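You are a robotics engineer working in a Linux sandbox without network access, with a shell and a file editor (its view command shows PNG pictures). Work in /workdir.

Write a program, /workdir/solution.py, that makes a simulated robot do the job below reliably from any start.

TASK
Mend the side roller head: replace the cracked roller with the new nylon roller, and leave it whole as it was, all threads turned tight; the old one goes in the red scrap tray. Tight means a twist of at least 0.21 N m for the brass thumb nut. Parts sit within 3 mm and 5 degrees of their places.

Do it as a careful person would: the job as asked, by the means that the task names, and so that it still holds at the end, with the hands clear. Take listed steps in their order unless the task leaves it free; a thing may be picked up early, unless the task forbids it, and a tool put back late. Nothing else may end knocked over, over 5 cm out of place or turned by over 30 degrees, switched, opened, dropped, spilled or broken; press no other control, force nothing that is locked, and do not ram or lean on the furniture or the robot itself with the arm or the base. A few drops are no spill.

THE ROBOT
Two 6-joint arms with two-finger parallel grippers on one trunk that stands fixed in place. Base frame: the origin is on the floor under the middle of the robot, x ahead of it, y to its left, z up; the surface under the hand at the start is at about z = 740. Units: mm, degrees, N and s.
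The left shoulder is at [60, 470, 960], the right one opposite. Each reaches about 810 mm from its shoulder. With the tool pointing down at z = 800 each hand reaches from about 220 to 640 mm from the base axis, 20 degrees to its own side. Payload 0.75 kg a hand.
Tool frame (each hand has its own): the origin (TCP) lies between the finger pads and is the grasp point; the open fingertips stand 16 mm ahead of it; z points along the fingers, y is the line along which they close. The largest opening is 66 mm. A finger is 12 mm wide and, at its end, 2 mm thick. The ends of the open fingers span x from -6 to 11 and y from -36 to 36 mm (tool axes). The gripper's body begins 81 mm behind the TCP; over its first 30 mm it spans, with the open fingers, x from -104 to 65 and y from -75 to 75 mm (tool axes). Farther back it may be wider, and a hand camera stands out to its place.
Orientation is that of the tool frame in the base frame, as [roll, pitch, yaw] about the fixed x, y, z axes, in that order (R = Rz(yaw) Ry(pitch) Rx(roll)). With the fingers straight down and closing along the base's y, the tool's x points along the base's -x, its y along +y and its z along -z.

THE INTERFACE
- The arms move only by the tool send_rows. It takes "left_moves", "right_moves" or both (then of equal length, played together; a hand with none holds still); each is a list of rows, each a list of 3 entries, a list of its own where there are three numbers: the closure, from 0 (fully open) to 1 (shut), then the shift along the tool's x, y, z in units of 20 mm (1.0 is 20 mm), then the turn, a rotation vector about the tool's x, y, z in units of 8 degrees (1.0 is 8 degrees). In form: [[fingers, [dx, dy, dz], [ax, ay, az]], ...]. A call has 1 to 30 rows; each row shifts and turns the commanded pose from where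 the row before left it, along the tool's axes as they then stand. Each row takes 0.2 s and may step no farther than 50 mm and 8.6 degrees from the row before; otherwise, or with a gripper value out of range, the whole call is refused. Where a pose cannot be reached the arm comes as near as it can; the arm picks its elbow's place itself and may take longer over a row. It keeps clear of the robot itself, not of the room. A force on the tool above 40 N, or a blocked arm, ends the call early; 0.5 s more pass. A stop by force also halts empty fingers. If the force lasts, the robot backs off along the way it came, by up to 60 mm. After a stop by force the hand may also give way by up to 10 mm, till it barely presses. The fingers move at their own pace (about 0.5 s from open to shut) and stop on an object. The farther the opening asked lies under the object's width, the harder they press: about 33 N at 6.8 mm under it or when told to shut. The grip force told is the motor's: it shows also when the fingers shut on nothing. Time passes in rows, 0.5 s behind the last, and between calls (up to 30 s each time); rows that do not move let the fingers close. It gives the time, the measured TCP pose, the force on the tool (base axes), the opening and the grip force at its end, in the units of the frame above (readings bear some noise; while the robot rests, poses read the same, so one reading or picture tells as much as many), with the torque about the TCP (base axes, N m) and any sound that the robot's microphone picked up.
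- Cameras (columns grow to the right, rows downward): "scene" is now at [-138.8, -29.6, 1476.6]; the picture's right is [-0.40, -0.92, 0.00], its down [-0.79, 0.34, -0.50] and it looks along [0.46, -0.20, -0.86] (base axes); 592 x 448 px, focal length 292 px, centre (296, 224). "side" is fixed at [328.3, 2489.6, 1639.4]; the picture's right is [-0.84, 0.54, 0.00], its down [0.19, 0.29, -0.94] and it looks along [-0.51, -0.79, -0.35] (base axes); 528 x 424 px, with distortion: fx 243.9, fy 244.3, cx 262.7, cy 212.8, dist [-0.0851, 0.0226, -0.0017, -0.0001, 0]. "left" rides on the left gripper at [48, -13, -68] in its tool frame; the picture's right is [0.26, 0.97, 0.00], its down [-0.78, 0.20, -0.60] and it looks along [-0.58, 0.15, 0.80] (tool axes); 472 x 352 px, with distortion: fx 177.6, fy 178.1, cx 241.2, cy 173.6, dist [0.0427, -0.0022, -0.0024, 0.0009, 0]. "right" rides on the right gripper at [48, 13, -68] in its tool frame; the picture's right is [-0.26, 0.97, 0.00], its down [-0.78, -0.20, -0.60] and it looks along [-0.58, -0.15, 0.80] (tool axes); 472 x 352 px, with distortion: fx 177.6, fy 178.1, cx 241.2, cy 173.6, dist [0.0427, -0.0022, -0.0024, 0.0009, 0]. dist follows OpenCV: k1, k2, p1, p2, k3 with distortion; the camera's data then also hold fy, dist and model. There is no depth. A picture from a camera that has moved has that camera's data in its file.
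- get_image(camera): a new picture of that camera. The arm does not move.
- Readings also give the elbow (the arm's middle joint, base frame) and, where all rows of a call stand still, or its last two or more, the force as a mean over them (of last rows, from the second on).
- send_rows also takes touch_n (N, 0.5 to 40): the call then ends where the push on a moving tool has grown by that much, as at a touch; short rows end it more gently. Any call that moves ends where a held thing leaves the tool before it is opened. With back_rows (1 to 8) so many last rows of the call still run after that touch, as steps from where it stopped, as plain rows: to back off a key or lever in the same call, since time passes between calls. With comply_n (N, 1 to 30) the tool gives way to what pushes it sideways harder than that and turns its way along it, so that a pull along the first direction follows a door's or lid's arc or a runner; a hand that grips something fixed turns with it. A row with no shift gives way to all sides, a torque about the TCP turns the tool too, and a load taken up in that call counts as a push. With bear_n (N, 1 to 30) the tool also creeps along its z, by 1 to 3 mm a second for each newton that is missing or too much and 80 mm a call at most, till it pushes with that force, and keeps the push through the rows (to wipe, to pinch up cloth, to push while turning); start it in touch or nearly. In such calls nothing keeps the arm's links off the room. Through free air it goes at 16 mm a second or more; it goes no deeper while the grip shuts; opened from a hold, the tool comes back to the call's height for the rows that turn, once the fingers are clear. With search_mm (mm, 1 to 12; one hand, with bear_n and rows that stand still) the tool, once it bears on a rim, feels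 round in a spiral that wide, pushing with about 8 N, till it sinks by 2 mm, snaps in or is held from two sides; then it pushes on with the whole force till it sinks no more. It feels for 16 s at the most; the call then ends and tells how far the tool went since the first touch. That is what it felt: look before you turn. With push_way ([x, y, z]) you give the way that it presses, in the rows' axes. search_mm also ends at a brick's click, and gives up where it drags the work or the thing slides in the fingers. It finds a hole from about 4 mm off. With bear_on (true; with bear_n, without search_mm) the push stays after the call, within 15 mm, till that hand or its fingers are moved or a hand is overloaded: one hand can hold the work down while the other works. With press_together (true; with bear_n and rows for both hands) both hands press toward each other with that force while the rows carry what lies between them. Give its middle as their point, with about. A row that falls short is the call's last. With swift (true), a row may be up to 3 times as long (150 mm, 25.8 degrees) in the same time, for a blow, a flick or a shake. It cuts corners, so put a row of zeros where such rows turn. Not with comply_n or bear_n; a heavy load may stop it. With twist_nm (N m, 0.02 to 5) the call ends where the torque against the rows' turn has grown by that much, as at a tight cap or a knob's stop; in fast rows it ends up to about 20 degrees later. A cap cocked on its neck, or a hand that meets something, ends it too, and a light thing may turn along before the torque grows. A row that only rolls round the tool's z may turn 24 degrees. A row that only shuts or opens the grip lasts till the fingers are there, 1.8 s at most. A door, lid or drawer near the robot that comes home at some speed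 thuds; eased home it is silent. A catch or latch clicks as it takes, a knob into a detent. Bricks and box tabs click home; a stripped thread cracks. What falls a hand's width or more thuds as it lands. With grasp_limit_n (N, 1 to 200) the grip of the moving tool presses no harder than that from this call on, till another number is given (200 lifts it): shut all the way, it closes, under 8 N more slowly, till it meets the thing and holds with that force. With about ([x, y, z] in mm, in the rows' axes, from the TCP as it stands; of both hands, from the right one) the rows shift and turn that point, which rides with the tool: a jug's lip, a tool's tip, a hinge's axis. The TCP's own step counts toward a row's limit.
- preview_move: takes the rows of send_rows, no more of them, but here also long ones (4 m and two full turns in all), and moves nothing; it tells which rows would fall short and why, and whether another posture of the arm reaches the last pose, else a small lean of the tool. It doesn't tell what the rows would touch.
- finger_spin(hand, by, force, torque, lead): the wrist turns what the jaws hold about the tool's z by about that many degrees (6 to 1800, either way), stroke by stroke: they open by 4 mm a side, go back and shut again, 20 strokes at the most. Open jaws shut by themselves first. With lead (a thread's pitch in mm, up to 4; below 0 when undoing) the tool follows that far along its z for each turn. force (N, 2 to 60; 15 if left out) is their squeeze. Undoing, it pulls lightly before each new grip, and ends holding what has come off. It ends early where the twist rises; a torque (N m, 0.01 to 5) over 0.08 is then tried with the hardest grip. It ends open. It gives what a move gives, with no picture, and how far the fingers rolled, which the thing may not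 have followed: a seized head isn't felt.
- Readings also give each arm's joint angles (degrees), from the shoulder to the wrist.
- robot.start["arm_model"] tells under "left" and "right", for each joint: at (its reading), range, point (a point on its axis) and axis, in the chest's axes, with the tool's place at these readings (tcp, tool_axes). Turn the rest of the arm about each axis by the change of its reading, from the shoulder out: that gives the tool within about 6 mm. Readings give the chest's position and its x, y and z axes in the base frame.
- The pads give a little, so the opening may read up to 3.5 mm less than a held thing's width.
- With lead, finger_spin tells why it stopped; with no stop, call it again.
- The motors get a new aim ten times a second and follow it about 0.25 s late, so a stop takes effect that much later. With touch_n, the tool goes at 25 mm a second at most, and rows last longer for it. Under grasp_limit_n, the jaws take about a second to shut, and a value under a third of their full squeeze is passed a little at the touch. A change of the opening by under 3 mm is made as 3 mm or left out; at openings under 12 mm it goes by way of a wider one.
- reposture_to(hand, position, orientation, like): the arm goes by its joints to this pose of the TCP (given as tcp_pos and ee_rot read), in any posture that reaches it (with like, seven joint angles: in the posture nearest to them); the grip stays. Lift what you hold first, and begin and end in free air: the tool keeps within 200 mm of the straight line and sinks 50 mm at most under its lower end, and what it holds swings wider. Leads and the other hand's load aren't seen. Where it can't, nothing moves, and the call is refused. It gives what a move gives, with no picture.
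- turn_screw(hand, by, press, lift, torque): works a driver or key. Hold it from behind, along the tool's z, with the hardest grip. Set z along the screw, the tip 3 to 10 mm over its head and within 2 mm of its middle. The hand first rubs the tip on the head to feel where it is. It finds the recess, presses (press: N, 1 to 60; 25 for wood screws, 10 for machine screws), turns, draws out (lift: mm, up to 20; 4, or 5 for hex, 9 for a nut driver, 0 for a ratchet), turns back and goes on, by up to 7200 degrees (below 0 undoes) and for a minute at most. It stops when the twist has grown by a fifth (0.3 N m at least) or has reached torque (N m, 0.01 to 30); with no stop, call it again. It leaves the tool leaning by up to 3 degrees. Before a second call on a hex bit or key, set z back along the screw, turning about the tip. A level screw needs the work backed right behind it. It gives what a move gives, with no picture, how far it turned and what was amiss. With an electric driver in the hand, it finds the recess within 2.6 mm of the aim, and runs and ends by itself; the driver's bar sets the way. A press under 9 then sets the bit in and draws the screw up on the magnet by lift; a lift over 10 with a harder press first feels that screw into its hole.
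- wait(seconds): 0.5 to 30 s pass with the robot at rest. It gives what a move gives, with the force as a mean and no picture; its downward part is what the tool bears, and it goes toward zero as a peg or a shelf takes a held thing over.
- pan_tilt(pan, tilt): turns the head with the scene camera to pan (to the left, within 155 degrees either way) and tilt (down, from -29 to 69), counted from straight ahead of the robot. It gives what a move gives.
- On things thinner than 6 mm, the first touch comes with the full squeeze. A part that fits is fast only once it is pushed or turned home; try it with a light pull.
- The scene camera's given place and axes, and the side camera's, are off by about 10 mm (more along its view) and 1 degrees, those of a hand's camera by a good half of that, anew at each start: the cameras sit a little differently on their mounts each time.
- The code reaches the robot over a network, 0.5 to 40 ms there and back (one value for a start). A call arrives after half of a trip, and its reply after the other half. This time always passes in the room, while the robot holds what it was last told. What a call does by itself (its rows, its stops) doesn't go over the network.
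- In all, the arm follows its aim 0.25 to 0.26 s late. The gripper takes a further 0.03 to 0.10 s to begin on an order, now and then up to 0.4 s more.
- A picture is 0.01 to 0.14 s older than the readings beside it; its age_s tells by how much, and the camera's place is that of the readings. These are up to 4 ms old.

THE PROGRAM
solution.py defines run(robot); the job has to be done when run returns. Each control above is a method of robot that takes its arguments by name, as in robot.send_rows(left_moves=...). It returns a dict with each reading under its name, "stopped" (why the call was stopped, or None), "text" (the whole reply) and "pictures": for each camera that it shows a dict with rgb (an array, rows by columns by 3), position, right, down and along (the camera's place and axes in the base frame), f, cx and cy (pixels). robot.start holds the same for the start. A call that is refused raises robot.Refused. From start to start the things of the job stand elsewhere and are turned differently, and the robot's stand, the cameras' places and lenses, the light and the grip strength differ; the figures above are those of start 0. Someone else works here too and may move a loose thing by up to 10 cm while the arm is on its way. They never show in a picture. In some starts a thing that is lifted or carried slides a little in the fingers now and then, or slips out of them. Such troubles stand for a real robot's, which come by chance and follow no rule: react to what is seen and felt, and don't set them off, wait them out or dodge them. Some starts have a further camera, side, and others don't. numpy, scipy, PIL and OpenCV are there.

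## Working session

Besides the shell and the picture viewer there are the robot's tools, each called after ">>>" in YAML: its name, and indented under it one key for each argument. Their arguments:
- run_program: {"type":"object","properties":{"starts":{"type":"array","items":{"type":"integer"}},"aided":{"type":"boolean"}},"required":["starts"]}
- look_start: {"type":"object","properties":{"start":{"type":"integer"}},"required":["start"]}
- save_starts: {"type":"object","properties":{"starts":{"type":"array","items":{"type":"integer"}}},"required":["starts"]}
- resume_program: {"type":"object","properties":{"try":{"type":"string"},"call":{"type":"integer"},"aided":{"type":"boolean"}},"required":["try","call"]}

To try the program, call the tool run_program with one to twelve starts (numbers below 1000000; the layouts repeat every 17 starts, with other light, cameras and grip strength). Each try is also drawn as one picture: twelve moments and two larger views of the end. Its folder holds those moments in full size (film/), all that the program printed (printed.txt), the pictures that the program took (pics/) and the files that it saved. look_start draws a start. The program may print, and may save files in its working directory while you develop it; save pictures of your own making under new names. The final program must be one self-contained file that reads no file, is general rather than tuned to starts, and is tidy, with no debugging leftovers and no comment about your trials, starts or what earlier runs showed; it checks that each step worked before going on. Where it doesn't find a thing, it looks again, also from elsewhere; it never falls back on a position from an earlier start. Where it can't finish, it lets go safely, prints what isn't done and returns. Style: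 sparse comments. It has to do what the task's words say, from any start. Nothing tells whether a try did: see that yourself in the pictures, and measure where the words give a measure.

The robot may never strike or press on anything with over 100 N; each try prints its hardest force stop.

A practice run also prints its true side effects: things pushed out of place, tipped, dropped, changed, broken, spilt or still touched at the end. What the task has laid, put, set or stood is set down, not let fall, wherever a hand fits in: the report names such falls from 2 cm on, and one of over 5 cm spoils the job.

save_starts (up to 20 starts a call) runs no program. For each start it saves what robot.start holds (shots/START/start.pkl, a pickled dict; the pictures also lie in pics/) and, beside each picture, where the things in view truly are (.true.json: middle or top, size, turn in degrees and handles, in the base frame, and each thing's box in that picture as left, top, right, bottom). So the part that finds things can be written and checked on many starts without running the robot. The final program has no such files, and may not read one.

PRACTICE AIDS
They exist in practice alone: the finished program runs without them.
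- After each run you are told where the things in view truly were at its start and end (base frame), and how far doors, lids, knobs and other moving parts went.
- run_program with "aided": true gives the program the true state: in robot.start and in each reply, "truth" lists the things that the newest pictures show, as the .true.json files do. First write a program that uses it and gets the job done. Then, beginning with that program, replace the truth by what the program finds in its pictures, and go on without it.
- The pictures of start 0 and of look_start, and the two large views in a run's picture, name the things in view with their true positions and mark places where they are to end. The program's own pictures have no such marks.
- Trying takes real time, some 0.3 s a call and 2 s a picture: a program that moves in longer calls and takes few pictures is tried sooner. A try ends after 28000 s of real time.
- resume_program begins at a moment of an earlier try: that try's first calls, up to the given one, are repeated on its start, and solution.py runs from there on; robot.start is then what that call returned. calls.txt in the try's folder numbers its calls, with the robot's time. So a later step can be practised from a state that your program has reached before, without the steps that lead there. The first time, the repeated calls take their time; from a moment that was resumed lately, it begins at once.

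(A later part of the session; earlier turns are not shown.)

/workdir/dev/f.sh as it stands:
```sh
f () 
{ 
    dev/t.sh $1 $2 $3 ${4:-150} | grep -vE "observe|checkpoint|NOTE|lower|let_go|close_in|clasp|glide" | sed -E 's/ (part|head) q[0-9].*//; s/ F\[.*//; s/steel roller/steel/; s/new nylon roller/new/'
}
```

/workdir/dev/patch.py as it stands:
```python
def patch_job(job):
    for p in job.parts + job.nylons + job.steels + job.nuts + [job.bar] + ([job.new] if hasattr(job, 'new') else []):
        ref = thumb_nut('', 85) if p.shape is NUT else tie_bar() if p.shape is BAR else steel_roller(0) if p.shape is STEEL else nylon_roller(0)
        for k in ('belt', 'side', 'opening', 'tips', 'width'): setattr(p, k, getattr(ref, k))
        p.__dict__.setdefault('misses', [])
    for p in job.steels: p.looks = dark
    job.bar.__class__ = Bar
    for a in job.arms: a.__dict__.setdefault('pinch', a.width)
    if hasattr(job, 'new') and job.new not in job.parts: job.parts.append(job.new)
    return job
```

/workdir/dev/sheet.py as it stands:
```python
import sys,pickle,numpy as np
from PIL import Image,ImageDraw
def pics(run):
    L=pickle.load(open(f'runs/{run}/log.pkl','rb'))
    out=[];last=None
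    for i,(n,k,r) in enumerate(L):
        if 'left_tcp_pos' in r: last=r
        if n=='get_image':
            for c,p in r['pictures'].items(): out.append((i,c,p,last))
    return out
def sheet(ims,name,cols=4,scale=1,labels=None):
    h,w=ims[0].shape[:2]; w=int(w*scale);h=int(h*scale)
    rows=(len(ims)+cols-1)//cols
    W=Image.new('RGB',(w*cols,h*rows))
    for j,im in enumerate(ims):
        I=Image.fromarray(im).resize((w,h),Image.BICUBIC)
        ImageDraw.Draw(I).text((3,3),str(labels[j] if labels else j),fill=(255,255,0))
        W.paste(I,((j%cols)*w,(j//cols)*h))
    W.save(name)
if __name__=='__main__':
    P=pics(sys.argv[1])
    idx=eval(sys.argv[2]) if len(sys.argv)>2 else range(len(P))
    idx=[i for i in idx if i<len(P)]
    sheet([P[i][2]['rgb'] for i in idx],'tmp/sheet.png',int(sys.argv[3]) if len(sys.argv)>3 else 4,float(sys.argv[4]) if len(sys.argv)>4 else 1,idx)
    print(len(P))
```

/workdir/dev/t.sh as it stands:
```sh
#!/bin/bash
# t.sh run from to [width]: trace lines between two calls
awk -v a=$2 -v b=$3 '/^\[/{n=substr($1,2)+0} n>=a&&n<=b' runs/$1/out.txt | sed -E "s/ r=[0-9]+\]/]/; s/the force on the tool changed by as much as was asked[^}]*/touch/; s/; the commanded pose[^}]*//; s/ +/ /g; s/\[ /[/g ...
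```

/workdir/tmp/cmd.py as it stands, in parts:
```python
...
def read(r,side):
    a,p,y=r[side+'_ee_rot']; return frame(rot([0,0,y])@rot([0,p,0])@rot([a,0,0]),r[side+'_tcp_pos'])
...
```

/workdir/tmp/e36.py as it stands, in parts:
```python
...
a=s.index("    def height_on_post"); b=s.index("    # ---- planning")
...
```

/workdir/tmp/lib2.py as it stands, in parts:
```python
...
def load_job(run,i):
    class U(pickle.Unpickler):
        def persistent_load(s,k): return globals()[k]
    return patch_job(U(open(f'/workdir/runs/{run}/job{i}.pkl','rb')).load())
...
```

```bash
cd /workdir && . dev/f.sh; f 060_start69 321 378 170 | head -50; echo -----; f 060_start80 351 372 170 | head -30
```

```text
[321 t=614] DROPPED right thumb nut from [-110.5 -109.8 60.] tilt [-13. 6. 0.]
[321 t=614] FAILED TRY: test drop
[325 t=618] free_hand -> None
[327 t=620] spot R right thumb nut [-98.4 -99.2 0.] fit_any_way -> False [-98.4 -99.2 0.] tilt0 TRUE [-92. 219. 6.]t0 [-133. -115. 33.]t1
[329 t=624] sightings R right thumb nut -> ([-143.5 -62.8 17.]) tilt180 TRUE [-92. 219. 6.]t0 [-133. -115. 33.]t1
[331 t=640] spot R right thumb nut [-143.5 -62.8 17.] fit_any_way -> True [-144.2 -62.7 17.8] tilt180 TRUE [-92. 219. 6.]t0 [-133. -115. 33.]t1
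[331 t=640] any_grip right thumb nut -> (R (-75 -3 0)) 
[334 t=647] spot R right thumb nut [-144.2 -62.7 17.8] fit_part -> True [-144.5 -61.5 18.1] tilt180 TRUE [-91. 219. 6.]t0 [-133. -115. 33.]t1
[339 t=652] pick_up R right thumb nut (-75 -3 0) -> True tcp[-147.3 -65.3 41.5] w28.3 load[-147.1 -65. 41.5] tilt[167.6 -63.5]
[345 t=664] set_down R [-140. -120. 16.] -> True tcp[-143.3 -123.8 59.8] w49.2
[347 t=666] spot R right thumb nut [-140.4 -120.3 17.3] fit_any_way -> True [-141.1 -120.9 18.2] tilt180 TRUE [-92. 219. 6.]t0 [-138. -120. 7.]t180
[347 t=666] any_grip right thumb nut -> (R (50 -39 0)) 
[350 t=672] spot R right thumb nut [-141.1 -120.9 18.2] fit_part -> True [-141. -120.5 18.3] tilt180 TRUE [-92. 219. 6.]t0 [-138. -120. 7.]t180
[355 t=678] pick_up R right thumb nut (50 -39 0) -> True tcp[-142.5 -116.1 41.7] w29.1 load[-141.7 -121.5 41.8] tilt[27.1 -177.5]
[358 t=688] set_down R [-113. 272.6 16.3] RAISED Failed the right arm does not reach [-114. 275. 32.]
[358 t=688] make_handy R right thumb nut RAISED Failed the right arm does not reach [-114. 275. 32.]
[358 t=688] FAILED TRY: the right arm does not reach [-114. 275. 32.]
[362 t=697] set_down R [-113. 272.6 16.2] RAISED Failed the right arm does not reach [-112. 274. 29.]
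[362 t=697] free_hand RAISED Failed the right arm does not reach [-112. 274. 29.]
[366 t=706] set_down R [-113. 272.6 16.1] RAISED Failed the right arm does not reach [-112. 274. 28.]
[366 t=706] free_hand RAISED Failed the right arm does not reach [-112. 274. 28.]
[370 t=715] set_down R [-113. 272.6 16.2] RAISED Failed the right arm does not reach [-113. 274. 29.]
[370 t=715] free_hand RAISED Failed the right arm does not reach [-113. 274. 29.]
[374 t=723] set_down R [-113. 272.6 16.1] RAISED Failed the right arm does not reach [-112. 274. 26.]
[374 t=723] free_hand RAISED Failed the right arm does not reach [-112. 274. 26.]
[374 t=723] RESULT LOST right thumb nut 54 the right arm does not reach [-112. 274. 26.]
[378 t=731] set_down R [-113. 272.6 16.2] RAISED Failed the right arm does not reach [-112. 273. 29.]
[378 t=731] free_hand RAISED Failed the right arm does not reach [-112. 273. 29.]
-----
[351 t=1060] DROPPED tie bar from [-113.6 -69.5 58.8] tilt [-11. 0. -0.]
[351 t=1060] FAILED TRY: test drop
[355 t=1065] free_hand -> None
[357 t=1067] spot R tie bar [-111.5 -24.6 0.] fit_any_way -> True [-84.5 -69.8 0.9] tilt0 TRUE [-82. -68. 8.]t0
[357 t=1067] any_grip tie bar -> (L (-11.83 33 0)) 
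[361 t=1080] spot L tie bar [-84.5 -69.8 0.9] fit_part -> True [-84.7 -68.4 0.8] tilt0 TRUE [-66. -65. 8.]t0
[366 t=1084] pick_up L tie bar (-11.83 33 0) -> True tcp[-87.7 -61.4 33.6] w27.8 load[-86.6 -65.4 14.] tilt[0.5 0.6] yaw104.39
[366 t=1084] make_handy R tie bar RAISED Failed there is no room on the bench for the tie bar
[366 t=1084] FAILED TRY: there is no room on the bench for the tie bar
[367 t=1086] free_hand RAISED Failed there is no room on the bench for the tie bar
[368 t=1088] free_hand RAISED Failed there is no room on the bench for the tie bar
[369 t=1090] free_hand RAISED Failed there is no room on the bench for the tie bar
[370 t=1091] free_hand RAISED Failed there is no room on the bench for the tie bar
[370 t=1091] RESULT LOST tie bar 20 there is no room on the bench for the tie bar
[371 t=1093] free_hand RAISED Failed there is no room on the bench for the tie bar
```

```bash
cd /workdir && . dev/f.sh; f 060_start68 199 290 150 | head -60; echo -----; f 060_start73 346 420 150 | head -50
```

```text
[199 t=404] DROPPED tie bar from [-45.1 -20.4 134.1] tilt [13. -0. 0.]
[199 t=404] FAILED TRY: test drop
[203 t=408] free_hand -> None
[205 t=410] pose_on_post R view tie bar -> None
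[207 t=412] pose_on_post R view tie bar -> None
[209 t=415] spot R tie bar [-10.3 -23.2 0.] fit_any_way -> True [-85.6 -30.3 33.1] tilt12 TRUE [-83. -28. 7.]t180
[209 t=415] any_grip tie bar -> (L (-28.67 3 0)) 
[213 t=426] spot L tie bar [-85.6 -30.3 33.1] fit_part -> False [-85.6 -30.3 33.1] tilt12 TRUE [-89. -28. 8.]t180
[213 t=426] pick_up L tie bar (-28.67 3 0) -> False tcp[-85.7 -28.4 88.4] w49.3
[216 t=434] spot R tie bar [-85.6 -30.3 33.1] fit_any_way -> True [-86.1 -22.5 0.7] tilt0 TRUE [-83. -28. 7.]t180
[216 t=434] any_grip tie bar -> (L (-28.53 -3 -6)) 
[220 t=446] spot L tie bar [-86.1 -22.5 0.7] fit_part -> True [-85.6 -22.7 -0.3] tilt0 TRUE [-89. -28. 8.]t180
[225 t=451] pick_up L tie bar (-28.53 -3 -6) -> True tcp[-86.9 -23.5 46.2] w28.3 load[-86.4 -22. 26.1] tilt[-1.4 0.1] yaw91.85
[230 t=459] set_down L [-170. 200. 0.] -> False tcp[-171.7 200.3 66.9] w27.6 load[-171.2 202.5 46.6] tilt[0.5 0.2] yaw89.92
[236 t=467] set_down L [-170. 260. 0.] -> True tcp[-172.4 262.2 63.5] w47.9
[238 t=470] spot L tie bar [-170.7 261. 0.7] fit_any_way -> True [-171.1 262.4 1.1] tilt0 TRUE [-171. 257. 9.]t180
[238 t=470] any_grip tie bar -> (L (-43.70 -3 0)) 
[241 t=475] spot L tie bar [-171.1 262.4 1.1] fit_part -> True [-171. 262.3 1.1] tilt0 TRUE [-171. 257. 9.]t180
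[246 t=480] pick_up L tie bar (-43.70 -3 0) -> True tcp[-172.3 261.8 48.1] w27.6 load[-172.1 261.9 29.5] tilt[0. -0.2] yaw89.86
[251 t=486] set_down L [-170. 200. 0.] -> False tcp[-169.9 200.3 64.3] w27.6 load[-169.8 200.4 45.7] tilt[0.4 0.1] yaw89.74
[257 t=493] set_down L [-170. 260. 0.] -> True tcp[-171.1 256.7 62.9] w47.6
[259 t=496] spot L tie bar [-169.7 259.8 0.5] fit_any_way -> True [-170. 260.8 1.1] tilt0 TRUE [-170. 256. 9.]t180
[259 t=496] any_grip tie bar -> (L (-43.45 -3 0)) 
[262 t=501] spot L tie bar [-170. 260.8 1.1] fit_part -> True [-169.8 261.1 1.] tilt0 TRUE [-170. 256. 9.]t180
[267 t=507] pick_up L tie bar (-43.45 -3 0) -> True tcp[-172.4 262.2 47.4] w27.6 load[-172.4 262.8 27.5] tilt[0.6 0.5] yaw90.19
[273 t=515] set_down L [-170. 200. 0.] -> True tcp[-167.9 197.7 63.4] w47.6
[276 t=524] spot R tie bar [-168. 197.2 0.5] fit_any_way -> True [-168.3 197.2 0.4] tilt0 TRUE [-163. 193. 8.]t180
[276 t=524] any_grip tie bar -> (L (-36.92 -3 0)) 
[280 t=537] spot L tie bar [-168.3 197.2 0.4] fit_part -> True [-168. 198.1 1.] tilt0 TRUE [-168. 193. 8.]t180
[285 t=542] pick_up L tie bar (-36.92 -3 0) -> True tcp[-170. 199.5 46.7] w27.6 load[-169.8 199.7 27.7] tilt[0.4 -0.] yaw90.23
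-----
[346 t=709] DROPPED left thumb nut from [-35.4 8.3 134.3] tilt [-22. 7. 0.]
[346 t=709] FAILED TRY: test drop
[350 t=713] free_hand -> None
[352 t=716] spot R left thumb nut [-23.8 47.3 0.] fit_any_way -> False [-23.8 47.3 0.] tilt0 TRUE [-162. 307. 7.]t0
[354 t=718] sightings R left thumb nut -> () TRUE [-162. 307. 7.]t0
[356 t=734] sightings R left thumb nut -> () TRUE [-162. 307. 7.]t0
[358 t=748] sightings R left thumb nut -> () TRUE [-162. 307. 7.]t0
[360 t=766] sightings R left thumb nut -> () TRUE [-162. 307. 6.]t0
[362 t=782] sightings R left thumb nut -> () TRUE [-162. 307. 7.]t0
[365 t=802] sightings L left thumb nut -> () TRUE [-147. 298. 9.]t0
[368 t=823] sightings R left thumb nut -> () TRUE
[371 t=841] sightings L left thumb nut -> () TRUE [-147. 298. 9.]t0
[374 t=857] sightings R left thumb nut -> () TRUE [-162. 307. 6.]t0
[376 t=873] sightings R left thumb nut -> () TRUE [-162. 307. 6.]t0
[376 t=873] make_handy R left thumb nut RAISED Failed the left thumb nut is not to be seen
[376 t=873] FAILED TRY: the left thumb nut is not to be seen
[380 t=889] free_hand -> None
[382 t=895] spot R left thumb nut [-23.8 47.3 0.] fit_any_way -> False [-23.8 47.3 0.] tilt0 TRUE [-162. 307. 6.]t0
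[384 t=897] sightings R left thumb nut -> () TRUE [-162. 307. 6.]t0
[386 t=912] sightings R left thumb nut -> () TRUE [-162. 307. 6.]t0
[388 t=927] sightings R left thumb nut -> () TRUE [-162. 307. 6.]t0
[390 t=944] sightings R left thumb nut -> () TRUE [-162. 307. 6.]t0
[392 t=961] sightings R left thumb nut -> ([-274.2 -48.3 16.7]) tilt90 TRUE [-162. 307. 6.]t0
[394 t=980] spot R left thumb nut [-274.2 -48.3 16.7] fit_any_way -> False [-23.8 47.3 0.] tilt0 TRUE [-162. 307. 6.]t0
[397 t=989] sightings L left thumb nut -> () TRUE [-147. 298. 8.]t0
[400 t=1010] sightings R left thumb nut -> () TRUE
[403 t=1030] sightings L left thumb nut -> () TRUE [-147. 298. 8.]t0
[406 t=1047] sightings R left thumb nut -> () TRUE [-162. 307. 6.]t0
[408 t=1062] sightings R left thumb nut -> () TRUE [-162. 307. 6.]t0
[408 t=1062] make_handy R left thumb nut RAISED Failed the left thumb nut is not to be seen
[408 t=1062] FAILED TRY: the left thumb nut is not to be seen
[412 t=1080] free_hand -> None
[414 t=1085] spot R left thumb nut [-23.8 47.3 0.] fit_any_way -> False [-23.8 47.3 0.] tilt0 TRUE [-162. 307. 6.]t0
[416 t=1087] sightings R left thumb nut -> () TRUE [-162. 307. 6.]t0
[418 t=1103] sightings R left thumb nut -> () TRUE [-162. 307. 6.]t0
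[420 t=1118] sightings R left thumb nut -> () TRUE [-162. 307. 6.]t0
```

```bash
cd /workdir && . dev/f.sh; f 060_start73 440 560 140 | grep -v "sightings . left thumb nut -> ()" | head -36; echo -----; f 060_start68 998 1060 140 | head -24; echo -----; f 060_start70 489 530 160 | head -14;  echo -----; f 060_start70 1056 1075 140 | head; python - <<'EOF'
exec(open('/workdir/tmp/lib2.py').read())
job=load_job('060_start69','23_358'); a=job.right; print(a.limits.T, a.q)
EOF
```

```text
[442 t=1253] make_handy R left thumb nut RAISED Failed the left thumb nut is not to be seen
[442 t=1253] FAILED TRY: the left thumb nut is not to be seen
[446 t=1270] free_hand -> None
[448 t=1275] spot R left thumb nut [-23.8 47.3 0.] fit_any_way -> False [-23.8 47.3 0.] tilt0 TRUE [-162. 307. 6.]t0
[458 t=1344] sightings R left thumb nut -> ([-283.5 -57.4 13.8]) tilt90 TRUE [-162. 307. 6.]t0
[460 t=1363] spot R left thumb nut [-283.5 -57.4 13.8] fit_any_way -> True [-280.4 -58.9 -0.6] tilt0 TRUE [-162. 307. 6.]t0
[460 t=1363] any_grip left thumb nut -> None 
[460 t=1363] any_hold left thumb nut -> (R (0 0 45)) 
[463 t=1368] spot R left thumb nut [-280.4 -58.9 -0.6] fit_part -> True [-281.2 -58.5 -2.6] tilt0 TRUE [-162. 307. 6.]t0
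[466 t=1372] shove left thumb nut -> None
[468 t=1375] spot R left thumb nut [-281.2 -58.5 -2.6] fit_any_way -> False [-281.2 -58.5 -2.6] tilt0 TRUE [-162. 307. 6.]t0
[472 t=1390] sightings R left thumb nut -> ([-281.1 -60. 1.8]) tilt0 TRUE [-162. 307. 6.]t0
[474 t=1410] spot R left thumb nut [-281.1 -60. 1.8] fit_any_way -> False [-281.2 -58.5 -2.6] tilt0 TRUE [-162. 307. 6.]t0
[489 t=1519] sightings L left thumb nut -> ([-27.7 417.7 15.7]) tilt90 TRUE [-147. 298. 8.]t0
[491 t=1534] spot L left thumb nut [-27.7 417.7 15.7] fit_any_way -> False [-281.2 -58.5 -2.6] tilt0 TRUE [-147. 298. 9.]t0
[494 t=1542] make_handy R left thumb nut RAISED Failed the left thumb nut is not to be seen
[494 t=1542] FAILED TRY: the left thumb nut is not to be seen
[498 t=1559] free_hand -> None
[500 t=1565] spot R left thumb nut [-281.2 -58.5 -2.6] fit_any_way -> True [-281.8 -58.7 -2.6] tilt0 TRUE [-162. 307. 6.]t0
[500 t=1565] any_grip left thumb nut -> None 
[500 t=1565] any_hold left thumb nut -> (R (0 0 39)) 
[503 t=1570] spot R left thumb nut [-281.8 -58.7 -2.6] fit_part -> True [-281.8 -58.5 -2.6] tilt0 TRUE [-162. 307. 6.]t0
[506 t=1574] shove left thumb nut -> None
[508 t=1576] spot R left thumb nut [-281.8 -58.5 -2.6] fit_any_way -> True [-281.8 -58.6 -3.3] tilt0 TRUE [-162. 307. 6.]t0
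[508 t=1576] any_grip left thumb nut -> None 
[508 t=1576] any_hold left thumb nut -> (R (0 0 39)) 
[511 t=1580] spot R left thumb nut [-281.8 -58.6 -3.3] fit_part -> True [-281.7 -58.8 -2.7] tilt0 TRUE [-162. 307. 6.]t0
[514 t=1585] shove left thumb nut -> None
[516 t=1587] spot R left thumb nut [-281.7 -58.8 -2.7] fit_any_way -> True [-282. -58.6 -3.7] tilt0 TRUE [-162. 307. 6.]t0
[516 t=1587] any_grip left thumb nut -> None 
[516 t=1587] any_hold left thumb nut -> (R (0 0 39)) 
[519 t=1591] spot R left thumb nut [-282. -58.6 -3.7] fit_part -> True [-281.5 -59. -2.7] tilt0 TRUE [-162. 307. 6.]t0
[522 t=1595] shove left thumb nut -> None
[524 t=1598] spot R left thumb nut [-281.5 -59. -2.7] fit_any_way -> True [-281.6 -59.1 -2.] tilt0 TRUE [-162. 307. 6.]t0
[524 t=1598] any_grip left thumb nut -> None 
[524 t=1598] any_hold left thumb nut -> (R (0 0 39)) 
-----
[998 t=1856] DROPPED left thumb nut from [-49.9 138.5 134.2] tilt [19. -15. 0.]
[998 t=1856] FAILED TRY: test drop
[1002 t=1859] free_hand -> None
[1004 t=1861] pose_on_post L view left thumb nut -> None
[1006 t=1863] pose_on_post L view left thumb nut -> None
[1008 t=1866] spot L left thumb nut [-24.6 102.1 0.] fit_any_way -> False [-24.6 102.1 0.] tilt0 TRUE [-112. 199. 36.]t1 [-186. 34. 11.]t0 p
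[1010 t=1868] sightings L left thumb nut -> ([-149. 106.6 1.5]) tilt0 TRUE [-112. 199. 36.]t1 [-186. 34. 11.]t0
[1012 t=1885] spot L left thumb nut [-149. 106.6 1.5] fit_any_way -> True [-142.2 103.5 15.8] tilt90 TRUE [-112. 199. 36.]t1 [-186. 34. 10.]
[1012 t=1885] any_grip left thumb nut -> None 
[1012 t=1885] any_hold left thumb nut -> (L (0 358.31 -3)) 
[1015 t=1892] spot L left thumb nut [-142.2 103.5 15.8] fit_part -> False [-142.2 103.5 15.8] tilt90 TRUE [-112. 199. 36.]t1 [-186. 34. 10.]
[1016 t=1894] shove left thumb nut -> None
[1018 t=1899] spot L left thumb nut [-142.2 103.5 15.8] fit_any_way -> True [-141.5 103.3 16.] tilt90 TRUE [-112. 199. 36.]t1 [-186. 34. 10.
[1018 t=1899] any_grip left thumb nut -> None 
[1018 t=1899] any_hold left thumb nut -> (L (0 360.38 -3)) 
[1021 t=1906] spot L left thumb nut [-141.5 103.3 16.] fit_part -> False [-141.5 103.3 16.] tilt90 TRUE [-112. 199. 36.]t1 [-186. 34. 10.]t0
[1022 t=1908] shove left thumb nut -> None
[1024 t=1912] sightings L left thumb nut -> ([-148.8 107.4 0.6]) tilt0 TRUE [-112. 199. 36.]t1 [-186. 34. 10.]t0
[1026 t=1925] sightings L left thumb nut -> ([-148.1 106.9 16.3]) tilt180 TRUE [-112. 199. 36.]t1 [-186. 34. 10.]t0
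[1028 t=1940] sightings L left thumb nut -> () TRUE [-112. 199. 36.]t1 [-186. 34. 10.]t0
[1031 t=1957] sightings R left thumb nut -> () TRUE [-106. 199. 33.]t1 [-180. 34. 9.]t0
[1034 t=1977] sightings L left thumb nut -> () TRUE [-112. 199. 35.]t1 [-186. 34. 10.]t0
[1036 t=1993] sightings L left thumb nut -> () TRUE [-112. 199. 36.]t1 [-186. 34. 10.]t0
[1038 t=2011] sightings L left thumb nut -> ([-141.6 100.4 13.7]) tilt90 TRUE [-112. 199. 35.]t1 [-186. 34. 10.]t0
-----
[489 t=982] DROPPED steel from [-94.6 -29.6 113.] tilt [4. 23. -0.]
[489 t=982] FAILED TRY: test drop
[493 t=985] free_hand -> None
[495 t=988] spot R steel [-82.3 -32.7 0.] fit_any_way -> False [-82.3 -32.7 0.] tilt0 TRUE [-311. -115. 21.]t65
[497 t=992] sightings R steel -> ([25.6 123. 128.]) tilt77 TRUE [-311. -115. 21.]t65
[499 t=1009] spot R steel [25.6 123. 128.] fit_any_way -> False [-82.3 -32.7 0.] tilt0 TRUE [-311. -115. 21.]t65
[501 t=1012] sightings R steel -> ([114.9 171.1 26.8] [-299.9 146.5 18.3]) tilt77 tilt77 TRUE [-311. -115. 21.]t65
[503 t=1028] spot R steel [114.9 171.1 26.8] fit_any_way -> True [128.5 184.1 31.1] tilt77 TRUE [-311. -115. 21.]t65
[503 t=1028] any_grip steel -> (L (-3.65 45 -6)) 
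[507 t=1040] spot L steel [128.5 184.1 31.1] fit_part -> False [128.5 184.1 31.1] tilt77 TRUE
[507 t=1040] pick_up L steel (-3.65 45 -6) -> False tcp[136. 175.3 71.6] w65.8
[510 t=1050] spot R steel [128.5 184.1 31.1] fit_any_way -> False [128.5 184.1 31.1] tilt77 TRUE
[513 t=1058] sightings L steel -> () TRUE
[515 t=1074] sightings L steel -> () TRUE
-----
[1056 t=2975] DROPPED tie bar from [-84.8 -0.1 121.] tilt [29. 0. -0.]
[1056 t=2975] FAILED TRY: test drop
[1060 t=2979] free_hand -> None
[1062 t=2982] spot R tie bar [-50.5 -4.5 0.] fit_any_way -> False [-50.5 -4.5 0.] tilt0 TRUE [-52. -7. 10.]t90
[1064 t=2984] sightings R tie bar -> () TRUE [-52. -8. 10.]t90
[1066 t=2987] sightings R tie bar -> () TRUE [-52. -8. 10.]t90
[1068 t=2992] sightings R tie bar -> () TRUE [-52. -8. 10.]t90
[1070 t=2996] sightings R tie bar -> () TRUE [-52. -8. 10.]t90
[1072 t=3000] sightings R tie bar -> () TRUE [-52. -8. 10.]t90
[1074 t=3006] sightings R tie bar -> () TRUE [-52. -8. 10.]t90
[[-175. -104.    2. -175. -105. -175.]
 [ 175.   70.  178.  175.  126.  175.]] [67.76 69.49 38.07  0.66 26.58 -1.98]
```

```bash
cd /workdir && python dev/vs.py 060_start73 "[365,371,397,403]" 4 .4 && cp tmp/sheet.png tmp/sheet1.png; cat dev/vs.py
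```

```text
import sys,glob,cv2,numpy as np
run=sys.argv[1]; fs=sorted(glob.glob(f'runs/{run}/v*.jpg'))
sel=eval(sys.argv[2]) if len(sys.argv)>2 and sys.argv[2] else None
if sel is not None: fs=[f for f in fs if int(f[-7:-4]) in sel]
cols=int(sys.argv[3]) if len(sys.argv)>3 else 3; sc=float(sys.argv[4]) if len(sys.argv)>4 else .6
ims=[]
for f in fs:
    im=cv2.resize(cv2.imread(f),None,fx=sc,fy=sc,interpolation=cv2.INTER_AREA); cv2.putText(im,f[-7:-4],(4,16),0,.55,(0,255,255),2); ims.append(im)
while len(ims)%cols: ims.append(ims[0]*0)
cv2.imwrite('tmp/sheet.png',np.vstack([np.hstack(ims[i:i+cols]) for i in range(0,len(ims),cols)]))
```

View /workdir/tmp/sheet1.png

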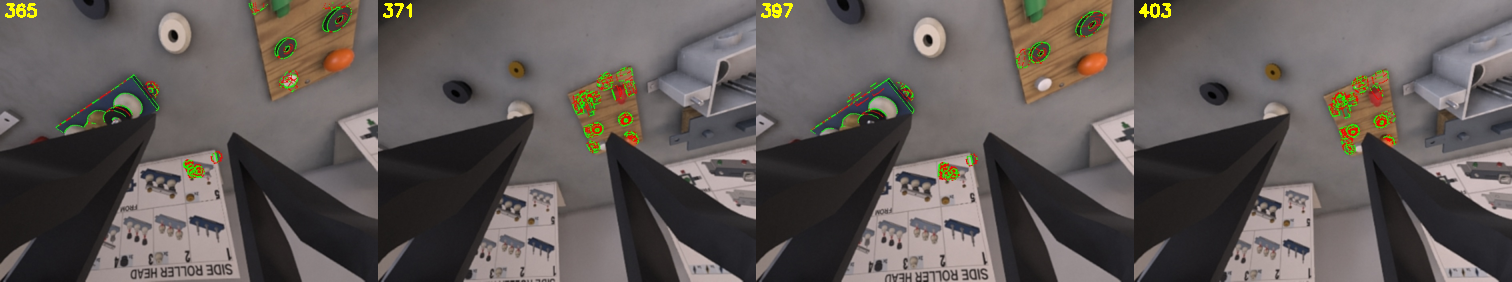

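```bash
cd /workdir && cat src/*.py | diff - solution.py && echo same && diff solution.py tmp/solution_059.py && echo same059 && wc -l src/*.py && ls
```

```text
same
same059
  227 src/a_geo.py
  263 src/b_see.py
  271 src/c_arm.py
  957 src/d_job.py
 1718 total
dev
mk.sh
mks.sh
pics
runs
shots
solution.py
src
start0
tmp
```

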